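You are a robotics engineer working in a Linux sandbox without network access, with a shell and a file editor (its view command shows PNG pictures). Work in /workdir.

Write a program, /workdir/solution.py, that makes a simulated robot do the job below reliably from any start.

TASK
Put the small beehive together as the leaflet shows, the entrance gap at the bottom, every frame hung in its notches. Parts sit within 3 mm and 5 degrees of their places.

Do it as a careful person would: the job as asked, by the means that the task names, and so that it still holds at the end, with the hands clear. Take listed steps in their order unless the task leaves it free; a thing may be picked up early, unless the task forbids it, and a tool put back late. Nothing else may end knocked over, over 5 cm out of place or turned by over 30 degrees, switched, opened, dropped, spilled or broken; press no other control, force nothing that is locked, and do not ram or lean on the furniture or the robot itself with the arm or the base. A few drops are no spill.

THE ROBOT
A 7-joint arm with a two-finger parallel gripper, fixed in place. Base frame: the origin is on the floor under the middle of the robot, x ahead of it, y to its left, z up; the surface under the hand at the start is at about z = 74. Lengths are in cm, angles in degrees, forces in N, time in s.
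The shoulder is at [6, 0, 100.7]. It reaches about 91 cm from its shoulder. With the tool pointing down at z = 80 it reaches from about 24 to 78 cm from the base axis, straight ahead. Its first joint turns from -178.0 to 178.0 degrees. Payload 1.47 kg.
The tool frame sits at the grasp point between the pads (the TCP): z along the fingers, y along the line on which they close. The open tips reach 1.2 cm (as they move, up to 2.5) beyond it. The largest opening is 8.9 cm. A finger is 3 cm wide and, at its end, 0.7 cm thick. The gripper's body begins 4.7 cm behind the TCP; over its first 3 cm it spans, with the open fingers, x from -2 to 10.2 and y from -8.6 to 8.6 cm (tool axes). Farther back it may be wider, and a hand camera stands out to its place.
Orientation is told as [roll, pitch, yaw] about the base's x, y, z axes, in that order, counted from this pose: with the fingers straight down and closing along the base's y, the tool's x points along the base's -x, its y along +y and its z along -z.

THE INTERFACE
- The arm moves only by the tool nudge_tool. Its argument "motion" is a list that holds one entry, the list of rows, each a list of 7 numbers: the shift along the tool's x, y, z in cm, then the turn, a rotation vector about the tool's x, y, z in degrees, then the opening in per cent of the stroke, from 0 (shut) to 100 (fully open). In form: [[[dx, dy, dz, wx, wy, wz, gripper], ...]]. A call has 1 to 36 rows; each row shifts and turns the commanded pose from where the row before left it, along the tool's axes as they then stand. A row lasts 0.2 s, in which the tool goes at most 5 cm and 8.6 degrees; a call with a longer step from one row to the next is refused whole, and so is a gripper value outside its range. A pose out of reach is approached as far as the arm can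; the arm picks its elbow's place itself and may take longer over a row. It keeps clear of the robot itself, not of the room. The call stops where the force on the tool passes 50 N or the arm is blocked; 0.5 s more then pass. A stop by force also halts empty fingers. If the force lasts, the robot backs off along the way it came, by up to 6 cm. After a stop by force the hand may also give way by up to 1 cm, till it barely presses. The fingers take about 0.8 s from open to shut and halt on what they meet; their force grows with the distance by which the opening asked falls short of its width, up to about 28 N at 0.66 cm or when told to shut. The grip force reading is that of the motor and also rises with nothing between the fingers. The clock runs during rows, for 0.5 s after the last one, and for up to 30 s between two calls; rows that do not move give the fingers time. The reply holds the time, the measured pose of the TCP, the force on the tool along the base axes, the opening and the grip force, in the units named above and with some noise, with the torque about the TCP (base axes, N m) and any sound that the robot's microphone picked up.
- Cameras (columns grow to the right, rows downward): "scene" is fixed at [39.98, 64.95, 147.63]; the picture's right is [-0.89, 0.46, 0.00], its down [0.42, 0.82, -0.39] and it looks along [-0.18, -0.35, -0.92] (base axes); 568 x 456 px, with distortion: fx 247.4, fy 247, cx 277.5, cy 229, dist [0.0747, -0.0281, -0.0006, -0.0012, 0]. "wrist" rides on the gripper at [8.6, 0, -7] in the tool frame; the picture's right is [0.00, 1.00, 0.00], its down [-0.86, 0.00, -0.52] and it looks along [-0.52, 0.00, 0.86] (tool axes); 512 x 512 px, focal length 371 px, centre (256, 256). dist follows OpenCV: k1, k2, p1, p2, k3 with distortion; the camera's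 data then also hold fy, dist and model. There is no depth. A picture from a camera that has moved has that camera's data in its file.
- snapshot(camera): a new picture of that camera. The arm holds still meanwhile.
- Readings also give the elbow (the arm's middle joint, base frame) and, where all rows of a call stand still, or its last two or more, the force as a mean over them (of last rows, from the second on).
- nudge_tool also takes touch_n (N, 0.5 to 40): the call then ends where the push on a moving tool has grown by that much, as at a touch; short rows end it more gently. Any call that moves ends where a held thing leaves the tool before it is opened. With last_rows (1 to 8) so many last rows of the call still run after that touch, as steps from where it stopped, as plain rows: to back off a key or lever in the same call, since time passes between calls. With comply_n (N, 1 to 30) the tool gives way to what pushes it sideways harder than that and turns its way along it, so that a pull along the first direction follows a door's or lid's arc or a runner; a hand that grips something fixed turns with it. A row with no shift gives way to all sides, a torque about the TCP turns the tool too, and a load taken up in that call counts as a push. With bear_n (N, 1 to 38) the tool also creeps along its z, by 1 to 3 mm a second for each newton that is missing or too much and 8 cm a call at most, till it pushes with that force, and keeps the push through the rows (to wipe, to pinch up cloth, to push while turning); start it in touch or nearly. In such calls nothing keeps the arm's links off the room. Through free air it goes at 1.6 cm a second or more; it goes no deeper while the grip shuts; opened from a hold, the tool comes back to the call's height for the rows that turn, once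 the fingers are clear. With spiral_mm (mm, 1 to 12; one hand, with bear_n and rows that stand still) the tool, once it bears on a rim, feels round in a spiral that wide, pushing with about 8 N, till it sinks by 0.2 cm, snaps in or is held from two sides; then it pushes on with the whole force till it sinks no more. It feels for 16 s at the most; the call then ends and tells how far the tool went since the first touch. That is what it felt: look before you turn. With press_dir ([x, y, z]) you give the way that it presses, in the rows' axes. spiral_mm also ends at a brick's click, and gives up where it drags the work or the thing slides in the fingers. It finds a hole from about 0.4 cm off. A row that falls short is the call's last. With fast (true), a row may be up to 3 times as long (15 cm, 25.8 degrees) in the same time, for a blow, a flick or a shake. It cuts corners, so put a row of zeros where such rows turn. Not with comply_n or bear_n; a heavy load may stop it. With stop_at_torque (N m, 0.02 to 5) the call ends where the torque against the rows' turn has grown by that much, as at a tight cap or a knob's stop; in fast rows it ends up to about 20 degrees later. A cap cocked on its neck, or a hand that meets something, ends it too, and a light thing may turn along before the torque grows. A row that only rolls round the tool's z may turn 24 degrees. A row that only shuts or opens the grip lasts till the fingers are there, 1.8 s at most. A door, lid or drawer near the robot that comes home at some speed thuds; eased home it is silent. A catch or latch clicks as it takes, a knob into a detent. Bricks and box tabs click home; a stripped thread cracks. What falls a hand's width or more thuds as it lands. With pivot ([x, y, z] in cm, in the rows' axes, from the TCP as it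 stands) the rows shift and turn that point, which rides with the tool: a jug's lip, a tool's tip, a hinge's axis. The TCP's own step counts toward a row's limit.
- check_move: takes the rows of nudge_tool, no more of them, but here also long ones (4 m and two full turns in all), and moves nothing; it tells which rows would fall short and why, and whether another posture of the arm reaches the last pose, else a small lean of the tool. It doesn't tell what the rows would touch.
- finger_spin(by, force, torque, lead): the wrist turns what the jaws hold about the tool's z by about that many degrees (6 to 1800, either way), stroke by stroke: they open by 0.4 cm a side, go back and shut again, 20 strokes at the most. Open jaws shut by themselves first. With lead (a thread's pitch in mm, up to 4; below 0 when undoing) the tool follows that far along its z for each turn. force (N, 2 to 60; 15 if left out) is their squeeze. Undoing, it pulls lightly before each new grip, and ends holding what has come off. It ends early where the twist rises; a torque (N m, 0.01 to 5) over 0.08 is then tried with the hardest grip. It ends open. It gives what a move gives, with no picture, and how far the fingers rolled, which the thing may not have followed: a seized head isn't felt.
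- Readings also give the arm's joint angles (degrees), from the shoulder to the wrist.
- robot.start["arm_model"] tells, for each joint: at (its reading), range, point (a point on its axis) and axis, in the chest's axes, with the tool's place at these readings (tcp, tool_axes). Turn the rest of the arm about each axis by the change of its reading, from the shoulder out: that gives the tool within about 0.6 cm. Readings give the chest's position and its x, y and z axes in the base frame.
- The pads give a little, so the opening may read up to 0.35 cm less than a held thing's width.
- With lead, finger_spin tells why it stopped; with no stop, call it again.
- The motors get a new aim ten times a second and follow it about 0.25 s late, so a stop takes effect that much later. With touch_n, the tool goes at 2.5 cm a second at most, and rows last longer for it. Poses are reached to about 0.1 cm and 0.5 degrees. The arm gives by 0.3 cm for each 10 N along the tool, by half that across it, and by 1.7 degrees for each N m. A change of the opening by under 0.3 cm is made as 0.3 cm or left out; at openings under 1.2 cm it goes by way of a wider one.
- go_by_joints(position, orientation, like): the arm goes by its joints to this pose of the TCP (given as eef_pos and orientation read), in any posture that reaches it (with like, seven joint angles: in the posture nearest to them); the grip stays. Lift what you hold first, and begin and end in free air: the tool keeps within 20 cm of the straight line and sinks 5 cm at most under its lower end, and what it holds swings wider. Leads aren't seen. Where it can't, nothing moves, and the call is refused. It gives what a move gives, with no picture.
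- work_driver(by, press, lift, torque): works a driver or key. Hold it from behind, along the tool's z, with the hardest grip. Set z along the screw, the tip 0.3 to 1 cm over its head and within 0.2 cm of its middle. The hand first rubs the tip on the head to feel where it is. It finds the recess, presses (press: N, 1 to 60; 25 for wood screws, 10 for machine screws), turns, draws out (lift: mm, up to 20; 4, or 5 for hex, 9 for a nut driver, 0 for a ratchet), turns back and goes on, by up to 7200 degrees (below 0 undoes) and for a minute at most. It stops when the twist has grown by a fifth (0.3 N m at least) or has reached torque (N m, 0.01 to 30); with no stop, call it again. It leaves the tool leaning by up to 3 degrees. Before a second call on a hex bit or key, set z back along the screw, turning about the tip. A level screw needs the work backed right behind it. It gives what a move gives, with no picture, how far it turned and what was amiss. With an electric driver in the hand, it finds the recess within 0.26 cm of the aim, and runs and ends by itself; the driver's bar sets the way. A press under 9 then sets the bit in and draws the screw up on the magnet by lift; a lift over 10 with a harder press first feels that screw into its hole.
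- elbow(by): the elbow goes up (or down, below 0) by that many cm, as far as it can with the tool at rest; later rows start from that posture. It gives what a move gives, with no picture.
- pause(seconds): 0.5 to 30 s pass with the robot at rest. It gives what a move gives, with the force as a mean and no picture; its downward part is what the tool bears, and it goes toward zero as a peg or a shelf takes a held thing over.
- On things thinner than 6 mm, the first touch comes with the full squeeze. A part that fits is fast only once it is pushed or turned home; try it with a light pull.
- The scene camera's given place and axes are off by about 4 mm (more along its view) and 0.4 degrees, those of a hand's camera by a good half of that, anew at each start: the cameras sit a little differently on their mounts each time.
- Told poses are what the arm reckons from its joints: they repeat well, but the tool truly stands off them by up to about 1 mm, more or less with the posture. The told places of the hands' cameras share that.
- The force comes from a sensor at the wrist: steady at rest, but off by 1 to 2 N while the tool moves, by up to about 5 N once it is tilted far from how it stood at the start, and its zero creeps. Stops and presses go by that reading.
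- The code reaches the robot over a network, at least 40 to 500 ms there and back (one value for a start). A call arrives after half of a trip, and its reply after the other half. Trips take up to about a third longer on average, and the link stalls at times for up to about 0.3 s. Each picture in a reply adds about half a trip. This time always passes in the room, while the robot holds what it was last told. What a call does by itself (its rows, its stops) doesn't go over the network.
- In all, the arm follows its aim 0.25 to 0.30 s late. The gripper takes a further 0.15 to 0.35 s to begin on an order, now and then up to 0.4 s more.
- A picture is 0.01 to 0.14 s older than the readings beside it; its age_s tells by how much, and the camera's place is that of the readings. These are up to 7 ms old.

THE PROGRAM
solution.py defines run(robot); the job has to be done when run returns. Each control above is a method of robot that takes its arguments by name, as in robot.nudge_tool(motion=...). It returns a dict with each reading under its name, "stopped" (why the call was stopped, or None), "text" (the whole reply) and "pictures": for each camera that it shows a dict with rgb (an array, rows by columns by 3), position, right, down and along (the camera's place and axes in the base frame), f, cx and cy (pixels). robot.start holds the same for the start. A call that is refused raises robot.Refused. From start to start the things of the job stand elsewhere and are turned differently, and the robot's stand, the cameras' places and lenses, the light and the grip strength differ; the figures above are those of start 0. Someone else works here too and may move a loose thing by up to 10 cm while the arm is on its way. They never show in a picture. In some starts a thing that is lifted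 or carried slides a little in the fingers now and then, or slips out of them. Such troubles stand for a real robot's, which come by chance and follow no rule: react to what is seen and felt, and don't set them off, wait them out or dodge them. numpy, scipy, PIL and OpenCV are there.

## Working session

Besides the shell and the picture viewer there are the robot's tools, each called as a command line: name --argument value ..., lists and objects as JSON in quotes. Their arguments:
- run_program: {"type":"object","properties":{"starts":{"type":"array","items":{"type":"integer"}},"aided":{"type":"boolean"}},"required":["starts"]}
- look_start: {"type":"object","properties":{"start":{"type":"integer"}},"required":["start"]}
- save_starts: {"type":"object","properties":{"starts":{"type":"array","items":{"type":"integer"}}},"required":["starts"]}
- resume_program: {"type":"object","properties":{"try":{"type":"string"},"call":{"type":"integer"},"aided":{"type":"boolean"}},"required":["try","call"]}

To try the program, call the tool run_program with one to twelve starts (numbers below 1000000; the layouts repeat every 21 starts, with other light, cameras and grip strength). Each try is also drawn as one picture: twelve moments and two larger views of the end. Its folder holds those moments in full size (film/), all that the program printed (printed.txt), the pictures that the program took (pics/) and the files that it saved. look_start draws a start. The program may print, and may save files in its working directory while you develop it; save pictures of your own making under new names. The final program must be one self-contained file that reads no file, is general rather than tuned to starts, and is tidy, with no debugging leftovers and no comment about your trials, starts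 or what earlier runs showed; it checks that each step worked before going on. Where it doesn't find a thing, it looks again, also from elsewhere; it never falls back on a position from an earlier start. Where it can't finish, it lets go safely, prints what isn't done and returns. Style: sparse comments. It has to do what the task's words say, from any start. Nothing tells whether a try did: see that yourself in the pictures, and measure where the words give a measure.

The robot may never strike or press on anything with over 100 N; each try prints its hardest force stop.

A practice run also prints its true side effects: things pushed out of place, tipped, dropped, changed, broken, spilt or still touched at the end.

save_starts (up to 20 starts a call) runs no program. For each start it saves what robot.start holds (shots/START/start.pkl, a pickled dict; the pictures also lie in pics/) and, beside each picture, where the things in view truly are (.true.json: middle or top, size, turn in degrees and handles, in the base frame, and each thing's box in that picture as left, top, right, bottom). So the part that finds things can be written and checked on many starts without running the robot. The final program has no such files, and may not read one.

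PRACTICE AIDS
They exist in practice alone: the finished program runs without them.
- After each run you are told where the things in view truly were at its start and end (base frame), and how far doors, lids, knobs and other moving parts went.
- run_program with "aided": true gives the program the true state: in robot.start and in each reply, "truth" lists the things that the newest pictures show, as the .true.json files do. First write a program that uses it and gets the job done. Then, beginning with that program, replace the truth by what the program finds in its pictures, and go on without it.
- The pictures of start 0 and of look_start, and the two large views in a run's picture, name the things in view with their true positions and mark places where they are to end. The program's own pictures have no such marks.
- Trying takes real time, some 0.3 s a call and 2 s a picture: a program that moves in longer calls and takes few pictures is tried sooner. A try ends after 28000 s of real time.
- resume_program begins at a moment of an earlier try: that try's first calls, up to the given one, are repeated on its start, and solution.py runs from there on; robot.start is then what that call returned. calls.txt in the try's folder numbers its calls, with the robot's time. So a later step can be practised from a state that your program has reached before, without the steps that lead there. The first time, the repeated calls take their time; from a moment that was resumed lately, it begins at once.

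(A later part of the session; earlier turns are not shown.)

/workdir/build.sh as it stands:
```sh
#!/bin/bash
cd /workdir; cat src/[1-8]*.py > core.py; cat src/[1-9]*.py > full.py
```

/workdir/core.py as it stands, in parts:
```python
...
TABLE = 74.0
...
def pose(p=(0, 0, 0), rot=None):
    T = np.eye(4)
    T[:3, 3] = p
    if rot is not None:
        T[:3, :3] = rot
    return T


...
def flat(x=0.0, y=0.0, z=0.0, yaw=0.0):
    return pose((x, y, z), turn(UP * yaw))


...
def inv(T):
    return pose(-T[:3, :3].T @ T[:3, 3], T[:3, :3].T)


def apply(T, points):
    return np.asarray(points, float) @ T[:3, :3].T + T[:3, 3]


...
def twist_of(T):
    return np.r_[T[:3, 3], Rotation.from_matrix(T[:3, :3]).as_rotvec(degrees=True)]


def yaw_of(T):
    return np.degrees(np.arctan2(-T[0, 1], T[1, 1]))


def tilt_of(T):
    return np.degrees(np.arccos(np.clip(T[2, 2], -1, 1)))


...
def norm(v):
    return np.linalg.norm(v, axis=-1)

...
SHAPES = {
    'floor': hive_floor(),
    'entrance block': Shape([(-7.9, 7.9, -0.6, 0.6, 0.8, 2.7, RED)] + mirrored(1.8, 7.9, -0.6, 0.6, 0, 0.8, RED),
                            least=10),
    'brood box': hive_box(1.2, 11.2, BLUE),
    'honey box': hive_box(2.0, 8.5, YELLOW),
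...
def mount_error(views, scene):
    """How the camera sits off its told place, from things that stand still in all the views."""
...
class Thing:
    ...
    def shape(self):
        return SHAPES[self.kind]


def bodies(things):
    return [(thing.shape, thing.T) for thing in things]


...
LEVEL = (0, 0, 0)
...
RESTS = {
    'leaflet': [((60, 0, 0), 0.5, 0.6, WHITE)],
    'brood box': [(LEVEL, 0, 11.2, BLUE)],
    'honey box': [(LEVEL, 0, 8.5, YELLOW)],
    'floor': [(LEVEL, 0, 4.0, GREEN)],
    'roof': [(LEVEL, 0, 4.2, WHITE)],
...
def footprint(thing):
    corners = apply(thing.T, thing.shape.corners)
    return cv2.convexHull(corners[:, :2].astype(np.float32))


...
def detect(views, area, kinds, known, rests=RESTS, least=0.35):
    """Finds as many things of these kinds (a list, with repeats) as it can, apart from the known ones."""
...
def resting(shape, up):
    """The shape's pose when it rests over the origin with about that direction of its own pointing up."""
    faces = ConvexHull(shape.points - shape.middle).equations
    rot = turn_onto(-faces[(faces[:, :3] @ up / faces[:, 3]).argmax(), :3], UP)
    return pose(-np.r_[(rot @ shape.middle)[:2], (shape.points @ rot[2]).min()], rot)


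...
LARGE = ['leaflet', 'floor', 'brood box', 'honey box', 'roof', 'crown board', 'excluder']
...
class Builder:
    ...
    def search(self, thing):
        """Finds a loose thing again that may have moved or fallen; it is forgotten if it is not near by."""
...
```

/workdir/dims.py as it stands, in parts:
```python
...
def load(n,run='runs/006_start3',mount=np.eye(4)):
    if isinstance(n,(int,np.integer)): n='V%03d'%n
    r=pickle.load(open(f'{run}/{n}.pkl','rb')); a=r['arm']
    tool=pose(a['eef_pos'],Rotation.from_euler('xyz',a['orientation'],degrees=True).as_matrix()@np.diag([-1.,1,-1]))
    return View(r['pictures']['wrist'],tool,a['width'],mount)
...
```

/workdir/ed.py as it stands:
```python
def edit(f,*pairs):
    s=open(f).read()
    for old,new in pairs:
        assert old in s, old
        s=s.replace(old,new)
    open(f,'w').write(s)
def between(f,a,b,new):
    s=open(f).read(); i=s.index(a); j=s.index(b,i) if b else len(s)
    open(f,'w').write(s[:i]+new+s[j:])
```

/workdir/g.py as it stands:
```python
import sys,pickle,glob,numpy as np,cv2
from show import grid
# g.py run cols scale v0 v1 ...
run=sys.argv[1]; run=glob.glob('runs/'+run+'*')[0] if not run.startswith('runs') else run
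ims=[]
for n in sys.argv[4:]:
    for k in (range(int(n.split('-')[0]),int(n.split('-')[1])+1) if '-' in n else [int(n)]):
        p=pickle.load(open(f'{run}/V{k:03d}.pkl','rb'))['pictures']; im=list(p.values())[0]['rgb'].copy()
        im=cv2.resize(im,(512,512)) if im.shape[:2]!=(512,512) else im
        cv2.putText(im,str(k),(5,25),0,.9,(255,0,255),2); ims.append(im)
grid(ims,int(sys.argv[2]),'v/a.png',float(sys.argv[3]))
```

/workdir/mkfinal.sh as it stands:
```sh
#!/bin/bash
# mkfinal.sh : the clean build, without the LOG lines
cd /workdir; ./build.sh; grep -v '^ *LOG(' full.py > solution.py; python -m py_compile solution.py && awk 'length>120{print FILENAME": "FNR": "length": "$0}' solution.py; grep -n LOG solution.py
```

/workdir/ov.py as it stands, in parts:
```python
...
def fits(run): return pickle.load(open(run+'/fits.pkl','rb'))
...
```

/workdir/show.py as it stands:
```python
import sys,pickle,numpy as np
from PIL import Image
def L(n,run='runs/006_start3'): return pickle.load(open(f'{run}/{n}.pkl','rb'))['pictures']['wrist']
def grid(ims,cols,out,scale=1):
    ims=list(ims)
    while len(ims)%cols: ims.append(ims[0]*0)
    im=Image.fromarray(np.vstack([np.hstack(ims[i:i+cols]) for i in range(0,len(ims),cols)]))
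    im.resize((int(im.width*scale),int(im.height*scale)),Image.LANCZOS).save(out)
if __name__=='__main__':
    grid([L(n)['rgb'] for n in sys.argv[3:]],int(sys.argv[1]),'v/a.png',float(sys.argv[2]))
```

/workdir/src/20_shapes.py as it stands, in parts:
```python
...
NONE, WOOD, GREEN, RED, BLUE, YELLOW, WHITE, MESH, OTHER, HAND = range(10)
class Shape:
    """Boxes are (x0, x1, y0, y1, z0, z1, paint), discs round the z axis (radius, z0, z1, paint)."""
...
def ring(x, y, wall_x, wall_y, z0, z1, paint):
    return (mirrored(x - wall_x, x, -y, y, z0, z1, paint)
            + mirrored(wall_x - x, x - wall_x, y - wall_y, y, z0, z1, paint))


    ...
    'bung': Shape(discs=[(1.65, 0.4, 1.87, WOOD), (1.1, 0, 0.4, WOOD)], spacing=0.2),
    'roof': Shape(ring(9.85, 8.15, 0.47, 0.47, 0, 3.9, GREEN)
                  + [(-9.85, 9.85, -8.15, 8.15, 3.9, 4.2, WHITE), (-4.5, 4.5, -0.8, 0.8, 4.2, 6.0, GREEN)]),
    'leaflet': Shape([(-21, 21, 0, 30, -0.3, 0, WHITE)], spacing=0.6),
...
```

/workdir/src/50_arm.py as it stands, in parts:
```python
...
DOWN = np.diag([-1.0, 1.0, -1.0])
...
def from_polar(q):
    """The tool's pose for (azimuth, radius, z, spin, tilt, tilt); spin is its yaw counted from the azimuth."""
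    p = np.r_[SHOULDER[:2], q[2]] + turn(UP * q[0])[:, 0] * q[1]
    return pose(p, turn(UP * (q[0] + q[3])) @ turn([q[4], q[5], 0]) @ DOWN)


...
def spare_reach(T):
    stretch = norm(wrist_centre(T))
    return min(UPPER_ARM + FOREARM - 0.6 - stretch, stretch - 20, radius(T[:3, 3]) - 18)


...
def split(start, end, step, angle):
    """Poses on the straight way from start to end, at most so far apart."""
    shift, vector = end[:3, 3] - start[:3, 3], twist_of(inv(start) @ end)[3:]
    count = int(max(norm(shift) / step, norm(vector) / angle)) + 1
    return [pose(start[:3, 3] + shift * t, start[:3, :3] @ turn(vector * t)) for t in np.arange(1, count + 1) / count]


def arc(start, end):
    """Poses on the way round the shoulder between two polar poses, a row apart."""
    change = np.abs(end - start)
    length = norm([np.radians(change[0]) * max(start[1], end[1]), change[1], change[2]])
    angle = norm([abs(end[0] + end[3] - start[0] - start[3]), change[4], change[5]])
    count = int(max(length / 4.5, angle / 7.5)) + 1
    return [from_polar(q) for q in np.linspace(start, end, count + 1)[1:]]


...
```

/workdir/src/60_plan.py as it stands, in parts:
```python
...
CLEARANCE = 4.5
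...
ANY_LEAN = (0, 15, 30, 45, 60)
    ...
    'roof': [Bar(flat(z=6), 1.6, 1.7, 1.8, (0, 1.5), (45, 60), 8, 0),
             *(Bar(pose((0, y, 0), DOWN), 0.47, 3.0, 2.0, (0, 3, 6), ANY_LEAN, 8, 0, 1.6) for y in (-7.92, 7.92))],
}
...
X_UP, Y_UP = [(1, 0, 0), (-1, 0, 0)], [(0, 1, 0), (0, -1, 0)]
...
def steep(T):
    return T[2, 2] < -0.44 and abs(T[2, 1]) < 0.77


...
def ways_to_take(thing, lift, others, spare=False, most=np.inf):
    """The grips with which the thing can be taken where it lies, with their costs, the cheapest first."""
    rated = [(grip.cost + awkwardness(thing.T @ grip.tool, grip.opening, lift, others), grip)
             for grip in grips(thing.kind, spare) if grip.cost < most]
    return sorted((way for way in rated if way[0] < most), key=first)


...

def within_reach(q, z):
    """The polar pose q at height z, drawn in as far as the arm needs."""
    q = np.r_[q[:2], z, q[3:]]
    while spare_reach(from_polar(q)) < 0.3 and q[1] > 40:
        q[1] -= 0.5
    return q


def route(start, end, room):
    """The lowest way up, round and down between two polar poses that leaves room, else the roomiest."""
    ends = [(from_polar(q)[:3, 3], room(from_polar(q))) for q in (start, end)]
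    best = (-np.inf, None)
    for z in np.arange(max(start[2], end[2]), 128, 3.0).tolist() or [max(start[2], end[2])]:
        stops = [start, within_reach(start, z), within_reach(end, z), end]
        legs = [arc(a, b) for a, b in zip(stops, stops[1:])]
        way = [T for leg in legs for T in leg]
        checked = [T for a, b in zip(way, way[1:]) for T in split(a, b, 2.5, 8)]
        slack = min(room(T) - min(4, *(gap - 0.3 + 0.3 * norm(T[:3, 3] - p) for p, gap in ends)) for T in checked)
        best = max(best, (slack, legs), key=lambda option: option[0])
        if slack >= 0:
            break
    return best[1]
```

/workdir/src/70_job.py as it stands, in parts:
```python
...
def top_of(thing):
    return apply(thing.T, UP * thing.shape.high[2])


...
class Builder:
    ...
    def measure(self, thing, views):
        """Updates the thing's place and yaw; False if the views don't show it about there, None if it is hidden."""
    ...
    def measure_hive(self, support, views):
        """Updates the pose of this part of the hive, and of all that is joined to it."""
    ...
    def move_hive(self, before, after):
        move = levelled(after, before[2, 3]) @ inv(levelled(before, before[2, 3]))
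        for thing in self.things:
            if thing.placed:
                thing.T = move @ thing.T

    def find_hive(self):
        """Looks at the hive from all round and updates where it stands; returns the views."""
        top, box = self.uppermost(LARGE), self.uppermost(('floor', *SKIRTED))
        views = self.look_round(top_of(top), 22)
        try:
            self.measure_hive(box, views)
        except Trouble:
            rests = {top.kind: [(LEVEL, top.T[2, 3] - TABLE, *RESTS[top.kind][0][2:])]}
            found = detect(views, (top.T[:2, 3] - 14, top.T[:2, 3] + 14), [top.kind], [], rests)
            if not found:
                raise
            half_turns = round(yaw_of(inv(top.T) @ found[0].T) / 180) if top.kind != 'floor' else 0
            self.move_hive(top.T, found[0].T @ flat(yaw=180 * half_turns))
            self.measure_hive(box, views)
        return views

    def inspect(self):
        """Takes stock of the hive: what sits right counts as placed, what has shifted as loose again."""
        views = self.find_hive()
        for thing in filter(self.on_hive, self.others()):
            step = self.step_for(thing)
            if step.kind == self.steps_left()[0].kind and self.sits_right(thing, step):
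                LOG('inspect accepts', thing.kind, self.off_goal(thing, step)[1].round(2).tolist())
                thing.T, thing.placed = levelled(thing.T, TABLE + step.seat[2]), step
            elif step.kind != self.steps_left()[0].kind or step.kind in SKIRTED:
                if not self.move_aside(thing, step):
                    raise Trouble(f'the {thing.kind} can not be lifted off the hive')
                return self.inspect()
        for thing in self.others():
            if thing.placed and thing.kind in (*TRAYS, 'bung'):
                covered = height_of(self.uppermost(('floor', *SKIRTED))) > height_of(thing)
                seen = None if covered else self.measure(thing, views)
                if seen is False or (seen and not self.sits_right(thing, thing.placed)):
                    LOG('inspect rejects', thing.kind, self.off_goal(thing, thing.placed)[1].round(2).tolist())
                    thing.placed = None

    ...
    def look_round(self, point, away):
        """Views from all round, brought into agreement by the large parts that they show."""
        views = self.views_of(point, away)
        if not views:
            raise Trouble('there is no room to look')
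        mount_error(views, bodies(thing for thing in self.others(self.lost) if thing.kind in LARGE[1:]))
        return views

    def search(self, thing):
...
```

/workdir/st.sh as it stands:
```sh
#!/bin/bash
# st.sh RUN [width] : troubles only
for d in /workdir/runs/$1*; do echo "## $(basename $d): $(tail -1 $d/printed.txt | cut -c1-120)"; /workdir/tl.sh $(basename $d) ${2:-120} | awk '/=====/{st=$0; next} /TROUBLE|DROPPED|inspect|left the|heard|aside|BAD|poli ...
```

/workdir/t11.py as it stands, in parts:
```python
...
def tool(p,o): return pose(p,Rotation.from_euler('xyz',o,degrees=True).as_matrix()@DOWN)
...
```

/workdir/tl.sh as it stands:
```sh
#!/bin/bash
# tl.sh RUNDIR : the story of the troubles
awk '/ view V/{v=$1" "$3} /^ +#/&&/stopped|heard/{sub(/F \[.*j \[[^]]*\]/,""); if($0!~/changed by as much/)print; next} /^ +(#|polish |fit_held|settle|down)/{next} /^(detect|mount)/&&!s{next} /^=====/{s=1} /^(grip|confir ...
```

```bash
cd /workdir; grep -n -B9 "cut short (None)" runs/035_start12/log.txt | cut -c1-220; grep -n "polish crown" runs/035_start3/log.txt | awk '$6 ~ /^0.9/' | head -4 | cut -c1-150; ./st.sh 035_start8 150 30
```

```text
250-   polish brood box False 6.59 0.72/0.71 n 3054 col 0.80 cred 1.00 [78.8 27.  79.7] [0.   0.01 1.  ]
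251-   polish brood box False 6.42 0.71/0.71 n 3039 col 0.80 cred 1.00 [78.8 27.  79.7] [0.01 0.01 1.  ]
252-   polish brood box False 6.15 0.71/0.69 n 3022 col 0.80 cred 1.00 [78.8 27.  79.7] [0.01 0.01 1.  ]
253-   polish brood box False 6.58 0.72/0.73 n 3053 col 0.80 cred 1.00 [78.8 27.  79.6] [0.   0.01 1.  ]
254-polished brood box 6.59 0.72/0.71 [78.77 27.04 79.65] [0.005 0.008 1.   ]
255-===== brood box (0, 0, 2.8)
256-plan brood box 2.8 3.4 1.2 [-8.6, 0.0, 10.3, 0.0, 0.0, 90.0] [18.0, 70.0, 84.0, 113.0, -0.0, -0.0]
257-   #139 nudge 29 259.9 [67.41, 23.92, 103.45] [5.7, -5.9, -119.8] F [0.4, 0.0, 0.1] [-0.01, 0.05, 0.0] w 3.0 0.1 j [27, 57, -12, 19, 2, 105, -40] ['out of reach, approached as far as the arm can: row 15 (row 15: the 
258-   #140 nudge 15 261.1 [67.69, 23.17, 102.66] [5.5, -3.8, -139.2] F [0.6, 0.2, -0.3] [-0.03, 0.07, -0.01] w 3.0 0.2 j [25, 58, -13, 18, 4, 106, -22] ['out of reach, approached as far as the arm can: row 3 (row 3: the
259:TROUBLE the way was cut short (None)
## 035_start8: The hive is put together.
[#286 V054] ===== excluder (0, 0, 14.0)
   #300 nudge 5 533.1 [35.68, 29.25, 96.33] [0.2, 0.3, -83.8]  ['mean force: [0.52, -0.03, 0.1]', 'heard: thud']
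[#297 V056] DROPPED excluder [35.7 29.3 96.3]
[#320 V060] polished excluder 5.49 0.77/0.55 [42.06 30.02 74.57] [ 0. -0.  1.]
[#350 V066] ===== honey box (0, 0, 13.1)
   #363 nudge 20 646.4 [63.23, -33.14, 95.3] [-0.2, -0.3, 88.2]  ['stopped in row 3: the held thing left the tool; the commanded pose is now the measu
[#361 V068] TROUBLE the way was cut short (stopped in row 3: the held thing left the tool; the commanded pose is now the measured one)
[#361 V068] DROPPED honey box [ 63.2 -33.1  95.3]
[#383 V072] polished honey box 17.62 0.95/0.95 [ 56.91 -32.93  78.25] [ 0. -0.  1.]
[#383 V072] ===== honey box (0, 0, 13.1)
[#438 V086] TROUBLE the excluder is not where it was
[#467 V091] inspect rejects excluder [-0.92, -0.15, -0.0, 0.03, -0.09, 0.4]
```

```bash
cd /workdir; python g.py runs/035_start4 3 0.8 123 125 168; grep -c "out of reach" runs/034*/log.txt runs/029*/log.txt | grep -v ":0"; grep -h "out of reach" runs/034*/log.txt runs/029*/log.txt | cut -c1-330 | head -5
```

```text
runs/034_start49/log.txt:3
runs/034_start51/log.txt:2
runs/034_start52/log.txt:2
runs/034_start53/log.txt:1
runs/034_start54/log.txt:3
runs/034_start55/log.txt:3
runs/034_start59/log.txt:1
runs/034_start60/log.txt:2
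runs/029_start36/log.txt:10
runs/029_start38/log.txt:1
runs/029_start41/log.txt:3
runs/029_start42/log.txt:3
runs/029_start43/log.txt:1
runs/029_start45/log.txt:1
runs/029_start46/log.txt:1
runs/029_start47/log.txt:3
runs/029_start48/log.txt:3
   #59 nudge 34 113.5 [62.12, 2.54, 119.86] [0.0, 13.8, -90.7] F [-0.2, 0.0, 0.1] [0.01, -0.03, -0.02] w 8.88 0.0 j [-9, 39, 20, 23, 2, 118, -83] ['out of reach, approached as far as the arm can: row 23 (row 23: the arm is stretched; short by 1.0 cm and 3.0 degrees)']
   #587 nudge 24 1120.8 [78.19, 5.27, 100.84] [-6.4, 17.1, 107.0] F [0.4, 0.0, 0.2] [0.04, 0.05, -0.02] w 8.88 0.0 j [17, 63, -40, 21, 21, 90, 74] ['out of reach, approached as far as the arm can: row 16 (row 16: the arm is stretched; short by 0.1 cm and 4.0 degrees)']
   #606 nudge 16 1159.8 [75.86, 12.05, 101.03] [7.5, 1.6, -68.8] F [-0.2, 0.6, -0.3] [-0.07, -0.03, -0.04] w 3.44 0.1 j [9, 59, -1, 22, 4, 92, -102] ['out of reach, approached as far as the arm can: row 6 (row 6: the arm is stretched; short by 0.5 cm and 4.0 degrees)']
   #590 nudge 23 1063.3 [80.75, 5.1, 100.86] [-3.7, 19.7, 134.1] F [-0.3, 0.5, -0.2] [-0.1, -0.04, -0.01] w 8.87 0.0 j [13, 60, -23, 26, 7, 80, 49] ['out of reach, approached as far as the arm can: row 12 (row 12: the arm is stretched; short by 0.4 cm and 6.0 degrees)']
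   #607 nudge 17 1097.9 [76.23, 11.29, 100.87] [7.7, 0.7, -69.1] F [-0.4, 0.6, -0.5] [-0.11, -0.03, 0.0] w 3.37 0.0 j [8, 58, 0, 24, 3, 90, -102] ['out of reach, approached as far as the arm can: row 6 (row 6: the arm is stretched; short by 0.4 cm and 4.0 degrees)']
```

View /workdir/v/a.png

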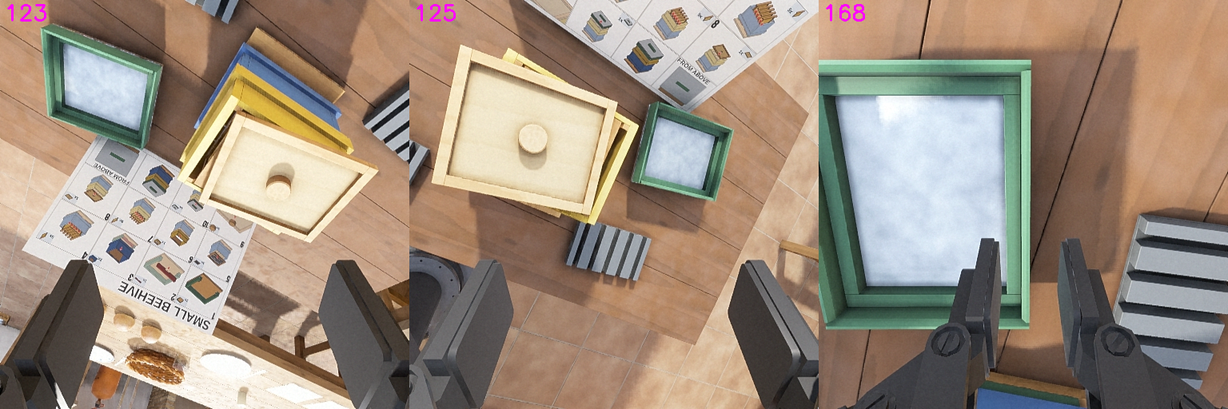

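```bash
cd /workdir; cat > /tmp/e4.py <<'EOF'
from ed import edit
edit('src/20_shapes.py', ("Shape(ring(9.85, 8.15, 0.47, 0.47, 0, 3.9, GREEN)\n", "Shape(ring(9.85, 8.15, 0.47, 0.47, 0, 2.0, GREEN) + ring(9.85, 8.15, 1.85, 1.85, 2.0, 3.9, GREEN)\n"))
edit('src/60_plan.py', ("DOWN), 0.47, 3.0, 2.0, (0, 3, 6), ANY_LEAN, 8, 0, 1.6) for y in (-7.92, 7.92))]", "DOWN), 1.85, 3.5, 2.0, (0, 2, 4), ANY_LEAN, 8, 0, 1.6) for y in (-7.22, 7.22))]"))
EOF
PYTHONPATH=. python /tmp/e4.py; ./build.sh; timeout 300 python t27.py 2 roof 0 4 5 2>&1 | cut -c1-160; ./mkslip.sh "{'p':1.0,('roof',1):'r'}"
```

```text
(no output)
```

run_program --starts '[4,5,14,16]'

```text
start 4: the program ran to its end; ended at 3288 s after 1668 calls; force stops 0; side effects: none; picture: runs/036_start4/film.png
truly, at the start (base frame, cm): hive floor middle [49.8, 36.5, 76.0], turned -42.0 degrees; entrance block middle [32.7, 23.5, 75.4], turned -47.0 degrees; brood box middle [38.4, 58.4, 79.6], turned -129.0 degrees; deep frame middle [19.6, 50.2, 79.2], turned -47.0 degrees; deep frame middle [21.9, 47.8, 79.2], turned -47.0 degrees; deep frame middle [24.3, 45.3, 79.2], turned -47.0 degrees; deep frame middle [26.6, 42.8, 79.2], turned -47.0 degrees; deep frame middle [28.9, 40.3, 79.2], turned -47.0 degrees; queen excluder middle [7.4, 65.5, 74.5], turned -44.0 degrees; honey box middle [73.2, 26.8, 78.2], turned -49.0 degrees; shallow frame middle [53.4, 17.2, 77.4], turned -36.0 degrees; shallow frame middle [56.1, 15.2, 77.4], turned -36.0 degrees; shallow frame middle [58.9, 13.2, 77.4], turned -36.0 degrees; shallow frame middle [61.6, 11.2, 77.4], turned -36.0 degrees; shallow frame middle [64.4, 9.2, 77.4], turned -36.0 degrees; crown board middle [72.5, -2.5, 74.5], turned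 -45.0 degrees
truly, at the end (base frame, cm): hive floor middle [49.9, 36.6, 76.0], turned -42.0 degrees; brood box middle [50.9, 37.7, 82.4], turned 138.0 degrees; honey box middle [50.9, 37.8, 91.3], turned -42.0 degrees; crown board middle [50.9, 37.8, 96.1], turned -42.0 degrees; cork bung middle [50.9, 37.8, 96.6], turned 49.0 degrees; hive roof middle [79.9, 21.6, 77.0], turned 157.0 degrees; frame holder middle [58.9, 13.2, 75.1], turned -36.0 degrees; leaflet middle [76.5, 58.1, 87.3], turned -43.0 degrees
Looking again, since the way was cut short (practice slip).
Looking again, since there is no room to take the roof.
Looking again, since there is no room to take the roof.
Looking again, since there is no room to take the roof.
Looking again, since there is no room to take the roof.
Looking again, since there is no room to take the roof.
Looking again, since there is no room to take the roof.
Looking again, since there is no room to take the roof.
Stopped: there is no room to take the roof. Not put in place: roof

start 5: the program ran to its end; ended at 1406 s after 737 calls; force stops 0; side effects: none; picture: runs/036_start5/film.png
truly, at the start (base frame, cm): hive floor middle [56.6, -16.4, 76.0], turned -88.0 degrees; entrance block middle [39.7, -21.9, 75.4], turned 101.0 degrees; brood box middle [64.8, 7.5, 79.6], turned -87.0 degrees; deep frame middle [37.0, 12.9, 79.2], turned -69.0 degrees; deep frame middle [38.2, 9.7, 79.2], turned -69.0 degrees; deep frame middle [39.4, 6.5, 79.2], turned -69.0 degrees; deep frame middle [40.7, 3.4, 79.2], turned -69.0 degrees; deep frame middle [41.9, 0.2, 79.2], turned -69.0 degrees; queen excluder middle [37.7, 30.2, 74.5], turned 80.0 degrees; honey box middle [62.3, -41.8, 78.2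], turned 82.0 degrees; shallow frame middle [40.0, -33.2, 77.4], turned -92.0 degrees; shallow frame middle [39.9, -36.6, 77.4], turned -92.0 degrees; shallow frame middle [39.8, -40.0, 77.4], turned -92.0 degrees; shallow frame middle [39.7, -43.4, 77.4], turned -92.0 degrees; shallow frame middle [39.6, -46.8, 77.4], turned -92.0 degrees; crown board middle [40.3, -64.1, 74.5], turned 80.0 degrees
truly, at the end (base frame, cm): hive floor middle [56.7, -16.4, 76.0], turned -88.0 degrees; brood box middle [58.2, -16.3, 82.4], turned 92.0 degrees; honey box middle [58.2, -16.2, 91.3], turned 92.0 degrees; shallow frame middle [58.2, -19.2, 92.5], turned -88.0 degrees; shallow frame middle [58.2, -16.2, 92.5], turned -88.0 degrees; crown board middle [58.2, -16.4, 96.1], turned 91.0 degrees; cork bung middle [58.9, 23.0, 75.0], turned -16.0 degrees; hive roof middle [60.5, -65.1, 77.0], turned -90.0 degrees
Looking again, since the entrance block did not come up.
Looking again, since the crown board is not at its place.
Looking again, since the honey box is not where it was.
Looking again, since the honey box is not where it was.
Looking again, since the honey box is not where it was.
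Looking again, since the honey box is not where it was.
Looking again, since the honey box is not where it was.
Looking again, since the honey box is not where it was.
Looking again, since the honey box is not where it was.
Stopped: the honey box is not where it was. Not put in place: crown board, bung, roof

start 14: the program ran to its end; ended at 1147 s after 708 calls; force stops 0; side effects: none; picture: runs/036_start14/film.png
truly, at the start (base frame, cm): hive floor middle [45.4, -9.1, 76.0], turned 101.0 degrees; entrance block middle [29.0, -7.2, 75.4], turned 113.0 degrees; brood box middle [59.9, 19.9, 79.6], turned 90.0 degrees; deep frame middle [32.0, 19.6, 79.2], turned -65.0 degrees; deep frame middle [33.4, 16.5, 79.2], turned -65.0 degrees; deep frame middle [34.9, 13.4, 79.2], turned -65.0 degrees; deep frame middle [36.3, 10.4, 79.2], turned -65.0 degrees; deep frame middle [37.7, 7.3, 79.2], turned -65.0 degrees; queen excluder middle [33.0, 39.9, 74.5], turned 93.0 degrees; honey box middle [55.6, -30.3, 78.2], turned -177.0 degrees; shallow frame middle [32.2, -23.4, 77.4], turned -91.0 degrees; shallow frame middle [32.2, -26.8, 77.4], turned -91.0 degrees; shallow frame middle [32.2, -30.2, 77.4], turned -91.0 degrees; shallow frame middle [32.1, -33.6, 77.4], turned -91.0 degrees; shallow frame middle [32.1, -37.0, 77.4], turned -91.0 degrees; crown board middle [45.0, -53.5, 74.5], turned -83.0 degrees
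truly, at the end (base frame, cm): hive floor middle [45.5, -9.2, 76.0], turned 101.0 degrees; brood box middle [44.1, -9.5, 82.4], turned -79.0 degrees; honey box middle [44.2, -9.6, 91.3], turned 101.0 degrees; hive roof middle [44.2, -9.5, 97.7], turned -79.0 degrees; frame holder middle [32.2, -30.2, 75.1], turned -91.0 degrees
Looking again, since the fingers missed the bung.
Looking again, since the way was cut short (practice slip).
The hive is put together.

start 16: the program ran to its end; ended at 1449 s after 869 calls; force stops 0; side effects: none; picture: runs/036_start16/film.png
truly, at the start (base frame, cm): hive floor middle [55.1, -18.8, 76.0], turned 2.0 degrees; entrance block middle [34.4, -21.9, 75.4], turned 21.0 degrees; brood box middle [52.1, 2.8, 79.6], turned -86.0 degrees; deep frame middle [32.9, 4.5, 79.2], turned -98.0 degrees; deep frame middle [32.4, 1.1, 79.2], turned -98.0 degrees; deep frame middle [31.9, -2.2, 79.2], turned -98.0 degrees; deep frame middle [31.4, -5.6, 79.2], turned -98.0 degrees; deep frame middle [30.9, -9.0, 79.2], turned -98.0 degrees; queen excluder middle [37.9, 29.5, 74.5], turned -103.0 degrees; honey box middle [52.3, -40.1, 78.2], turned -90.0 degrees; shallow frame middle [32.2, -33.1, 77.4], turned -89.0 degrees; shallow frame middle [32.3, -36.5, 77.4], turned -89.0 degrees; shallow frame middle [32.4, -39.9, 77.4], turned -89.0 degrees; shallow frame middle [32.4, -43.3, 77.4], turned -89.0 degrees; shallow frame middle [32.5, -46.7, 77.4], turned -89.0 degrees; crown board middle [34.5, -61.6, 74.5], turned -94.0 degrees
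truly, at the end (base frame, cm): hive floor middle [55.1, -18.8, 76.0], turned 2.0 degrees; brood box middle [55.0, -17.3, 82.4], turned 3.0 degrees; honey box middle [54.9, -17.4, 91.3], turned 3.0 degrees; crown board middle [54.9, -16.8, 96.1], turned 3.0 degrees; cork bung middle [54.9, -16.8, 96.6], turned -103.0 degrees; hive roof middle [61.1, -55.7, 77.0], turned 42.0 degrees; frame holder middle [32.4, -39.8, 75.1], turned -89.0 degrees
Looking again, since the way was cut short (practice slip).
Looking again, since the honey box is not where it was.
Looking again, since the way was cut short (None).
Looking again, since the way was cut short (None).
Looking again, since the way was cut short (None).
Looking again, since the way was cut short (None).
Looking again, since the way was cut short (None).
Looking again, since the way was cut short (None).
Stopped: there was no room to take the roof. Not put in place: roof
```

```bash
cd /workdir; ./mkfinal.sh; grep -c "SLIPS" solution.py; awk '/===== crown/{f=1} f' runs/036_start5/log.txt | grep -v "^   #\|polish \|fit_held" | head -40 | cut -c1-170
```

```text
0
===== crown board (0, 0, 21.6)
plan crown board 0.6 0.68 1.2 [0.0, 6.9, 2.9, 0.0, 0.0, 0.0] [-66.0, 69.0, 77.0, 146.0, 0.0, -0.0]
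measure crown board sup 1.00 weak 1.00 n 370 col 0.88 [-0.02, 0.01, -0.0, -0.01, 0.01, -0.03] [40.43, -64.04, 74.0]
   settle [1.7, 0.5] [0.03, -0.03, 0.09] [0.0, 0.1, 0.1]
   down 0.03 None
confirm crown board 145 0.80/0.80 [-0.0, 0.02, -0.0, 0.25, 0.01, 0.15]
grip crown board 127 0.92/0.90 [-0.01, -0.04, 0.58, -0.94, -2.28, -0.19]
grip crown board 150 0.95/0.90 [-0.01, 0.03, 0.0, -0.16, 0.02, 0.01]
   settle [1.4, 1.0] [0.07, -0.02, 0.0] [-0.1, -0.3, -0.0]
grip crown board 147 0.77/0.77 [0.03, 0.01, -0.34, 0.39, -0.27, 0.05]
touch [-0.01, -0.03, -0.04, -0.24, -0.11, -0.07]
measure crown board sup 1.00 weak 1.00 n 329 col 0.84 [-0.18, 0.04, -0.01, -0.01, 0.03, -0.14] [58.18, -16.37, 95.59]
check crown board [-0.18, 0.04, -0.01, -0.01, 0.03, -0.14] BAD
TROUBLE the crown board is not at its place
polished crown board 6.73 0.86/0.74 [ 58.38 -16.45  95.  ] [0.01  0.006 1.   ]
measure honey box sup 0.40 weak 0.35 n 1263 col 0.45 [-0.26, 0.12, 0.02, -0.05, -0.05, -0.08] [58.11, -16.45, 87.12]
TROUBLE the honey box is not where it was
measure honey box sup 0.39 weak 0.35 n 1427 col 0.45 [-0.26, 0.12, 0.05, -0.06, 0.02, 0.03] [58.11, -16.44, 87.15]
TROUBLE the honey box is not where it was
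measure honey box sup 0.42 weak 0.37 n 1266 col 0.45 [-0.27, 0.07, 0.01, -0.03, -0.01, -0.02] [58.15, -16.45, 87.11]
TROUBLE the honey box is not where it was
measure honey box sup 0.40 weak 0.32 n 1353 col 0.44 [-0.27, 0.07, 0.03, 0.0, 0.0, 0.07] [58.16, -16.45, 87.13]
TROUBLE the honey box is not where it was
measure honey box sup 0.37 weak 0.31 n 1618 col 0.45 [-0.26, 0.19, 0.15, -0.01, -0.02, 0.02] [58.03, -16.45, 87.25]
TROUBLE the honey box is not where it was
measure honey box sup 0.42 weak 0.37 n 1355 col 0.44 [-0.25, 0.1, 0.03, -0.05, -0.04, 0.01] [58.13, -16.43, 87.13]
TROUBLE the honey box is not where it was
measure honey box sup 0.43 weak 0.41 n 1356 col 0.44 [-0.27, 0.09, 0.02, -0.03, -0.01, 0.08] [58.14, -16.46, 87.12]
TROUBLE the honey box is not where it was
measure honey box sup 0.42 weak 0.38 n 1440 col 0.45 [-0.27, 0.1, 0.07, -0.08, 0.01, 0.05] [58.13, -16.46, 87.17]
TROUBLE the honey box is not where it was
cpu 97
```

```bash
cd /workdir; for s in 16 4; do echo "## $s"; awk '/DROPPED roof/{f=1} f' runs/036_start$s/log.txt | grep -v "^   #\|polish \|fit_held\|settle\|^grip\|down" | head -34 | cut -c1-150; done; grep -B2 "cut short (None)" runs/036_start16/log.txt | head -8 | cut -c1-330
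```

```text
## 16
DROPPED roof [ 55.8 -24.2 108.9]
polished roof 0.0 0.15/0.12 [ 56.39 -24.06 100.31] [0.013 0.044 0.999]
polished roof 8.3 0.84/0.77 [ 66.92 -49.99  77.45] [-0.011 -0.007 -1.   ]
measure honey box sup 0.40 weak 0.19 n 260 col 0.61 [-0.04, 0.04, 0.0, -0.01, 0.0, 1.26] [54.99, -17.54, 87.1]
detect crown board 1.06 [ 54.36 -15.38  95.61] 3.6
measure honey box sup 0.42 weak 0.39 n 158 col 0.13 [-0.01, -0.03, 0.0, 0.0, 0.0, -0.02] [54.31, -15.42, 87.1]
TROUBLE the honey box is not where it was
measure honey box sup 0.75 weak 0.73 n 567 col 0.63 [-0.5, 1.27, 0.06, -0.04, 0.0, -1.01] [54.89, -16.69, 87.16]
measure crown board sup 0.77 weak 0.63 n 1083 col 0.97 [0.49, -0.05, 0.01, 0.05, -0.04, 0.88] [54.45, -16.6, 95.61]
inspect rejects crown board [0.43, -0.11, 0.01, 0.05, -0.04, 0.85]
measure bung sup 0.51 weak 0.50 n 469 col 0.95 [-1.27, 0.19, -0.02, 0.01, -0.0, 8.0] [54.42, -15.45, 95.58]
inspect rejects bung [-1.26, 0.39, -0.02, 0.01, -0.0, 7.64]
===== crown board (0, 0, 21.6)
plan crown board 0.4 0.68 1.2 [0.0, 6.9, 2.9, 0.0, 0.0, 0.0] [-26.0, 54.0, 99.0, 209.0, 0.0, -0.0]
measure crown board sup 1.00 weak 1.00 n 328 col 0.99 [0.02, -1.24, -0.01, -0.04, -0.0, -0.08] [54.36, -15.36, 95.59]
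plan crown board 1.1 0.68 1.2 [0.0, 6.9, 2.9, 0.0, 0.0, 0.0] [-25.0, 54.0, 99.0, 208.0, 0.0, -0.0]
measure crown board sup 1.00 weak 1.00 n 305 col 0.98 [-0.0, -0.01, 0.02, -0.02, -0.01, -0.0] [54.36, -15.35, 95.61]
confirm crown board 92 0.97/0.93 [0.03, 0.0, -0.01, 0.07, -0.03, 0.01]
touch [0.02, 0.04, 0.02, -0.02, 0.02, -0.02]
measure crown board sup 0.91 weak 0.88 n 325 col 0.98 [0.03, 0.04, 0.0, -0.03, -0.0, -0.02] [54.86, -16.72, 95.6]
check crown board [0.03, 0.04, 0.0, -0.03, -0.0, -0.02] ok
===== bung (0, 0, 21.6)
plan bung 0.1 1.3 3.3 [0.0, 0.0, 3.1, -0.0, -0.0, -150.0] [-18.0, 51.0, 99.0, 178.0, -0.0, 0.0]
measure bung sup 0.58 weak 0.51 n 125 col 0.99 [1.33, -0.52, -0.01, -0.0, 0.0, -8.0] [54.89, -16.8, 95.57]
plan bung 0.1 1.3 3.3 [0.0, 0.0, 3.1, -0.0, -0.0, -150.0] [-19.0, 52.0, 99.0, 172.0, -0.0, 0.0]
measure bung sup 0.64 weak 0.63 n 128 col 0.98 [-0.04, 0.0, -0.01, -0.0, 0.0, 0.0] [54.87, -16.76, 95.56]
confirm bung 88 0.90/0.81 [-0.03, -0.02, 0.0, -0.04, -0.02, 0.5]
measure crown board sup 0.99 weak 0.98 n 196 col 0.97 [0.03, 0.02, -0.0, -0.03, 0.0, 0.0] [54.83, -16.75, 95.6]
touch [0.0, -0.06, -0.08, 0.06, 0.09, 0.02]
tap 0.07 
measure crown board sup 1.00 weak 1.00 n 290 col 0.98 [-0.04, 0.02, -0.0, 0.03, -0.03, 0.03] [54.87, -16.77, 95.6]
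===== roof (0, 0, 20.7)
aside roof 10 [[-1.0, 0.0, 0.0]]
plan roof 18.4 3.5 1.85 [-0.7, -7.2, 0.7, -0.0, -135.0, -0.0] [-39.0, 72.0, 80.0, 261.0, -0.0, 44.0]
## 4
DROPPED roof [ 56.6  33.1 108.9]
polished roof 0.0 0.26/0.12 [56.78 32.89 99.82] [-0.016  0.052  0.999]
polished roof 14.11 0.96/0.94 [82.18 22.81 77.03] [ 0. -0. -1.]
measure honey box sup 0.94 weak 0.90 n 620 col 0.96 [0.01, 0.01, -0.01, -0.03, -0.0, -0.03] [50.9, 37.81, 87.09]
measure crown board sup 0.94 weak 0.90 n 1520 col 0.94 [-0.01, -0.03, 0.0, 0.01, 0.03, -0.06] [50.92, 37.82, 95.6]
measure bung sup 0.67 weak 0.65 n 473 col 0.88 [0.02, 0.08, -0.04, 0.02, -0.0, 0.0] [50.95, 37.85, 95.56]
===== roof (0, 0, 20.7)
aside roof 10 [[0.0, 0.0, -1.0]]
plan roof 11.0 3.5 1.85 [0.3, -7.2, 0.7, -178.5, -0.0, -23.5] [13.0, 75.0, 79.0, 145.0, 0.0, 15.0]
measure roof sup 0.84 weak 0.75 n 351 col 0.96 [-0.04, -0.04, 0.0, -0.01, 0.01, -0.02] [82.21, 22.76, 80.03]
confirm roof 115 0.67/0.64 [0.02, 0.0, 0.01, 0.04, -0.0, -0.13]
aside roof 10 [[0.0, 0.0, -1.0]]
plan roof 10.4 3.5 1.85 [0.3, -7.2, 0.7, -178.5, -0.0, -23.5] [12.0, 72.0, 79.0, 145.0, 0.0, 15.0]
measure roof sup 0.80 weak 0.74 n 391 col 0.96 [0.02, 0.22, -0.04, 0.01, 0.01, -0.22] [79.68, 21.89, 80.04]
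confirm roof 96 0.51/0.50 [-0.16, -0.19, -0.04, 0.05, -0.0, -0.17]
aside roof 10 [[0.0, 0.0, -1.0]]
plan roof 10.4 3.5 1.85 [0.3, -7.2, 0.7, -178.5, -0.0, -23.5] [12.0, 72.0, 79.0, 145.0, 0.0, 15.0]
measure roof sup 0.86 weak 0.78 n 353 col 0.93 [0.01, -0.16, -0.01, -0.02, -0.01, 0.17] [79.54, 21.54, 80.01]
confirm roof 117 0.77/0.75 [0.04, 0.06, 0.02, 0.02, -0.0, -0.37]
aside roof 10 [[0.0, 0.0, -1.0]]
plan roof 10.4 3.5 1.85 [0.3, -7.2, 0.7, -178.5, -0.0, -23.5] [12.0, 72.0, 79.0, 145.0, 0.0, 15.0]
measure roof sup 0.85 weak 0.78 n 332 col 0.92 [0.11, 0.12, -0.0, -0.04, -0.0, -0.2] [79.56, 21.83, 80.0]
confirm roof 118 0.81/0.80 [0.07, 0.09, 0.03, -0.1, -0.01, -0.29]
aside roof 10 [[0.0, 0.0, -1.0]]
plan roof 10.4 3.5 1.85 [0.3, -7.2, 0.7, -178.5, -0.0, -23.5] [12.0, 72.0, 79.0, 145.0, 0.0, 15.0]
measure roof sup 0.87 weak 0.78 n 346 col 0.92 [-0.04, -0.02, -0.02, -0.02, -0.01, 0.64] [79.64, 21.65, 80.02]
confirm roof 117 0.56/0.53 [0.04, 0.07, 0.01, 0.07, 0.0, -0.2]
aside roof 10 [[0.0, 0.0, -1.0]]
plan roof 10.4 3.5 1.85 [0.3, -7.2, 0.7, -178.5, -0.0, -23.5] [12.0, 72.0, 79.0, 145.0, 0.0, 15.0]
measure roof sup 0.82 weak 0.77 n 339 col 0.92 [0.04, 0.06, -0.01, -0.03, -0.02, 0.24] [79.6, 21.75, 80.01]
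confirm roof 116 0.81/0.80 [0.08, 0.04, 0.03, -0.07, -0.01, -0.32]
TROUBLE there is no room to take the roof
===== roof (0, 0, 20.7)
aside roof 10 [[0.0, 0.0, -1.0]]
   #721 nudge 29 1144.5 [57.35, -47.57, 92.02] [-0.5, -1.1, 129.9] F [-0.4, 0.1, -3.4] [0.13, -0.25, 0.0] w 1.89 28.1 j [-38, 68, -28, 20, 26, 95, 2] ['out of reach, approached as far as the arm can: row 17 (row 17: the arm is stretched; short by 0.3 cm and 7.0 degrees)']
   #722 nudge 12 1145.5 [57.21, -47.46, 91.94] [-0.6, -1.4, 128.9] F [0.1, 0.1, -2.8] [0.1, -0.21, 0.0] w 1.89 27.6 j [-39, 69, -27, 18, 26, 96, 4] ['out of reach, approached as far as the arm can: row 1 (row 1: the arm is stretched; short by 0.3 cm and 7.0 degrees)']
TROUBLE the way was cut short (None)
--
   #745 nudge 30 1198.2 [55.84, -47.83, 95.15] [-0.6, -1.1, 130.9] F [0.0, 0.1, -3.0] [0.11, -0.21, 0.0] w 1.89 27.9 j [-39, 65, -28, 20, 26, 98, 1] ['out of reach, approached as far as the arm can: row 18 (row 18: the arm is stretched; short by 0.4 cm and 7.0 degrees)']
   #746 nudge 13 1199.2 [55.69, -47.81, 95.08] [-0.7, -1.4, 129.9] F [0.0, 0.2, -2.8] [0.1, -0.22, 0.0] w 1.89 27.6 j [-40, 66, -27, 18, 25, 99, 2] ['out of reach, approached as far as the arm can: row 1 (row 1: the arm is stretched; short by 0.4 cm and 7.0 degrees)']
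TROUBLE the way was cut short (None)
--
```

```bash
cd /workdir; cat > t31.py <<'EOF'
# size of the mount corrections in look_round, replayed
from dims import *
import glob, re
for run in sorted(sum((glob.glob('runs/'+a+'*') for a in sys.argv[1:]), [])):
    F = pickle.load(open(run+'/fits.pkl','rb')); last = None; done = set()
    for line in open(run+'/log.txt'):
        if m := re.search(r'view V(\d+)', line): last = int(m.group(1))
        if line.startswith('polished') and last not in done and len(done) < 2:
            done.add(last); kind = re.match(r'polished (.*?) [\d.]+ ', line).group(1)
            f = [f for f in F if f['n'] < last][-1]
            things = f['others'] + [(f['kind'], f['after'])]
            V = [load(n, run, f['mount']) for n in range(last-3, last+1)]
            scene = [(SHAPES[k], T) for k, T in things if k in LARGE[1:] and k != kind]
            err, _ = mount_error(V, scene)
            print(run[5:], last, kind, twist_of(err).round(2), flush=True)
EOF
timeout 560 python t31.py 036 034 035_start1 035_start8 035_start9
```

```text
034_start49 112 roof [ 0.    0.    0.01 -0.01  0.02  0.01]
034_start50 39 deep frame [-0.   -0.03  0.01 -0.03  0.03 -0.02]
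034_start50 115 roof [0. 0. 0. 0. 0. 0.]
034_start51 112 roof [ 0.01 -0.    0.03  0.02  0.02 -0.01]
034_start52 63 excluder [-0.04 -0.05  0.01  0.05 -0.    0.01]
034_start52 118 roof [0. 0. 0. 0. 0. 0.]
034_start53 97 crown board [ 0.07  0.01  0.02  0.05 -0.15 -0.12]
034_start53 114 roof [-0.    0.   -0.01  0.   -0.   -0.  ]
034_start54 109 roof [0. 0. 0. 0. 0. 0.]
034_start55 112 roof [-0.  0.  0. -0. -0.  0.]
034_start56 112 roof [0. 0. 0. 0. 0. 0.]
034_start57 30 brood box [-0.04 -0.03 -0.06 -0.03  0.04  0.04]
034_start57 117 roof [ 0.01 -0.01  0.04  0.07  0.04  0.  ]
034_start58 66 honey box [-0.01 -0.09 -0.   -0.14 -0.06 -0.3 ]
034_start58 116 roof [-0.    0.01 -0.02 -0.02  0.04  0.02]
034_start59 112 roof [-0.    0.   -0.01  0.   -0.01 -0.  ]
034_start60 109 roof [-0.01  0.01 -0.03 -0.   -0.01 -0.  ]
034_start60 114 roof [-0.    0.01 -0.01 -0.    0.01  0.  ]
035_start10 101 crown board [ 0.09 -0.01 -0.01 -0.04 -0.07 -0.03]
035_start10 118 roof [0. 0. 0. 0. 0. 0.]
035_start11 60 excluder [-0.1   0.01 -0.16 -0.09 -0.03  0.01]
035_start11 115 roof [-0.    0.   -0.01  0.    0.   -0.  ]
035_start12 28 brood box [ 0.06  0.02 -0.15  0.03 -0.03  0.01]
035_start12 66 excluder [ 0.01  0.06 -0.07  0.04  0.02  0.01]
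035_start13 101 crown board [ 0.09  0.09  0.01  0.17 -0.19  0.27]
035_start13 122 roof [-0.    0.   -0.01  0.   -0.   -0.  ]
035_start8 60 excluder [-0.01  0.01 -0.03 -0.   -0.    0.  ]
035_start8 72 honey box [-0.09  0.01 -0.    0.02  0.15 -0.29]
035_start9 101 crown board [ 0.07 -0.    0.02  0.   -0.1   0.05]
035_start9 110 crown board [ 0.    0.02 -0.01  0.03 -0.01 -0.01]
036_start14 106 bung [ 0.   -0.   -0.   -0.01 -0.03 -0.02]
036_start14 117 roof [0. 0. 0. 0. 0. 0.]
036_start16 109 roof [-0.    0.01 -0.02 -0.02  0.02  0.01]
036_start16 115 roof [ 0.01 -0.21  0.04 -0.3   0.04  0.15]
036_start4 109 roof [-0.01  0.   -0.02 -0.   -0.01  0.  ]
036_start4 115 roof [-0.01 -0.03 -0.01 -0.05 -0.01  0.03]
036_start5 22 entrance block [-0.01  0.07 -0.11  0.08  0.03  0.07]
036_start5 112 crown board [-0.08 -0.75  0.76 -0.45  0.22 -0.28]
```

```bash
cd /workdir; cp -r src src_036; cat > /tmp/e5.py <<'EOF'
from ed import edit, between
edit('src/70_job.py',
 ("""        mount_error(views, bodies(thing for thing in self.others(self.lost) if thing.kind in LARGE[1:]))
        return views
""", """        error, _ = mount_error(views, bodies(thing for thing in self.others(self.lost) if thing.kind in LARGE[1:]))
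        LOG('   look_round', twist_of(error).round(2).tolist())
        if norm(error[:3, 3]) > 0.35:
            for view in views:
                view.camera = view.camera @ inv(error)
        return views
"""))
between('src/70_job.py', "        views = self.look_round(top_of(top), 22)\n", "    def inspect(self):",
"""        views, before = self.look_round(top_of(top), 22), top.T
        with contextlib.suppress(Trouble):
            self.measure_hive(box, views)
            return views
        rests = {top.kind: [(LEVEL, before[2, 3] - TABLE, *RESTS[top.kind][0][2:])]}
        for found in detect(views, (before[:2, 3] - 14, before[:2, 3] + 14), [top.kind], [], rests):
            half_turns = round(yaw_of(inv(before) @ found.T) / 180) if top.kind != 'floor' else 0
            top.T = found.T @ flat(yaw=180 * half_turns)
        if top is box or not self.measure(box, views):
            after, top.T = top.T, before
            self.move_hive(before, after)
        self.measure_hive(box, views)
        return views

""")
between('src/60_plan.py', "def within_reach(q, z):", "def route(", "")
edit('src/50_arm.py',
 ("""def arc(start, end):
""", '''def within_reach(q, z):
    """The polar pose q at height z, drawn in as far as the arm needs."""
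    q = np.r_[q[:2], z, q[3:]]
    while spare_reach(from_polar(q)) < 0.3 and q[1] > 40:
        q[1] -= 0.5
    return q


def arc(start, end):
'''),
 ("""    return [from_polar(q) for q in np.linspace(start, end, count + 1)[1:]]
""", """    between = [within_reach(q, q[2]) for q in np.linspace(start, end, count + 1)[1:-1]]
    way = [from_polar(q) for q in (start, *between, end)]
    return [T for a, b in zip(way, way[1:]) for T in split(a, b, 4.9, 8.4)]
"""))
EOF
PYTHONPATH=. python /tmp/e5.py; ./build.sh; cat > t32.py <<'EOF'
# why no standing spot for the upside-down roof of 036_start4
from dims import *
import time
F = pickle.load(open('runs/036_start4/fits.pkl','rb')); f = [f for f in F if f['kind']=='roof'][-1]
others = [Thing(k,T) for k,T in f['others']]; th = Thing('roof', f['after'])
f0 = F[0]; table = cv2.convexHull(np.vstack([footprint(Thing(k,T)) for k,T in f0['others'] if k!='leaflet']))[:,0]
print(table.round(), apply(th.T, th.shape.middle), yaw_of(th.T))
ways = ways_to_take(th, CLEARANCE, others, True)
for c,g in ways[:30]: print(round(c,1), twist_of(g.tool@pose(rot=DOWN))[:3].round(1), round(tilt_of(th.T@g.tool@pose(rot=DOWN))), [steep(resting(th.shape,np.array(u))@g.tool) for u in X_UP])
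EOF
timeout 200 python t32.py
```

```text
[[101.   6.]
 [ 89.  21.]
 [ 73.  40.]
 [ 51.  61.]
 [ 38.  71.]
 [ 38.  71.]
 [ 27.  75.]
 [  6.  77.]
 [ -4.  67.]
 [ -4.  67.]
 [ 14.  46.]
 [ 19.  41.]
 [ 20.  40.]
 [ 25.  35.]
 [ 61.  -1.]
 [ 74. -14.]
 [ 88.  -4.]
 [101.   6.]] [79.52066521 21.63732922 81.31038518] -22.55571185500036
10.1 [ 0.3 -7.2  0.7] 14 [np.False_, np.False_]
12.1 [ 0.5 -7.2  0.6] 29 [np.True_, np.False_]
12.1 [ 0.3 -7.2  0.7] 14 [np.False_, np.False_]
13.1 [ 2.3 -7.2  0.7] 14 [np.False_, np.False_]
13.6 [-1.7 -7.2  0.7] 14 [np.False_, np.False_]
15.0 [ 2.3 -7.2  0.7] 14 [np.False_, np.False_]
15.0 [-1.5 -7.2  0.6] 29 [np.True_, np.False_]
15.1 [ 2.5 -7.2  0.6] 29 [np.True_, np.False_]
15.3 [ 4.  -7.2  1. ] 1 [np.False_, np.False_]
15.6 [-1.7 -7.2  0.7] 14 [np.False_, np.False_]
15.7 [ 0.7 -7.2  0.7] 44 [np.True_, np.False_]
16.2 [ 4.3 -7.2  0.7] 14 [np.False_, np.False_]
16.7 [ 4.  -7.2  1. ] 1 [np.False_, np.False_]
17.0 [-1.3 -7.2  0.7] 44 [np.True_, np.False_]
17.4 [ 2.5 -7.2  0.6] 29 [np.True_, np.False_]
17.8 [-3.7 -7.2  0.7] 14 [np.False_, np.False_]
18.0 [ 4.3 -7.2  0.7] 14 [np.False_, np.False_]
18.0 [-3.5 -7.2  0.6] 29 [np.True_, np.False_]
18.1 [ 4.5 -7.2  0.6] 29 [np.True_, np.False_]
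19.9 [-3.7 -7.2  0.7] 14 [np.False_, np.False_]
19.9 [-3.3 -7.2  0.7] 44 [np.True_, np.False_]
20.4 [ 4.5 -7.2  0.6] 29 [np.True_, np.False_]
22.0 [ 2.7 -7.2  0.7] 44 [np.True_, np.False_]
26.9 [ 4.7 -7.2  0.7] 44 [np.True_, np.False_]
```

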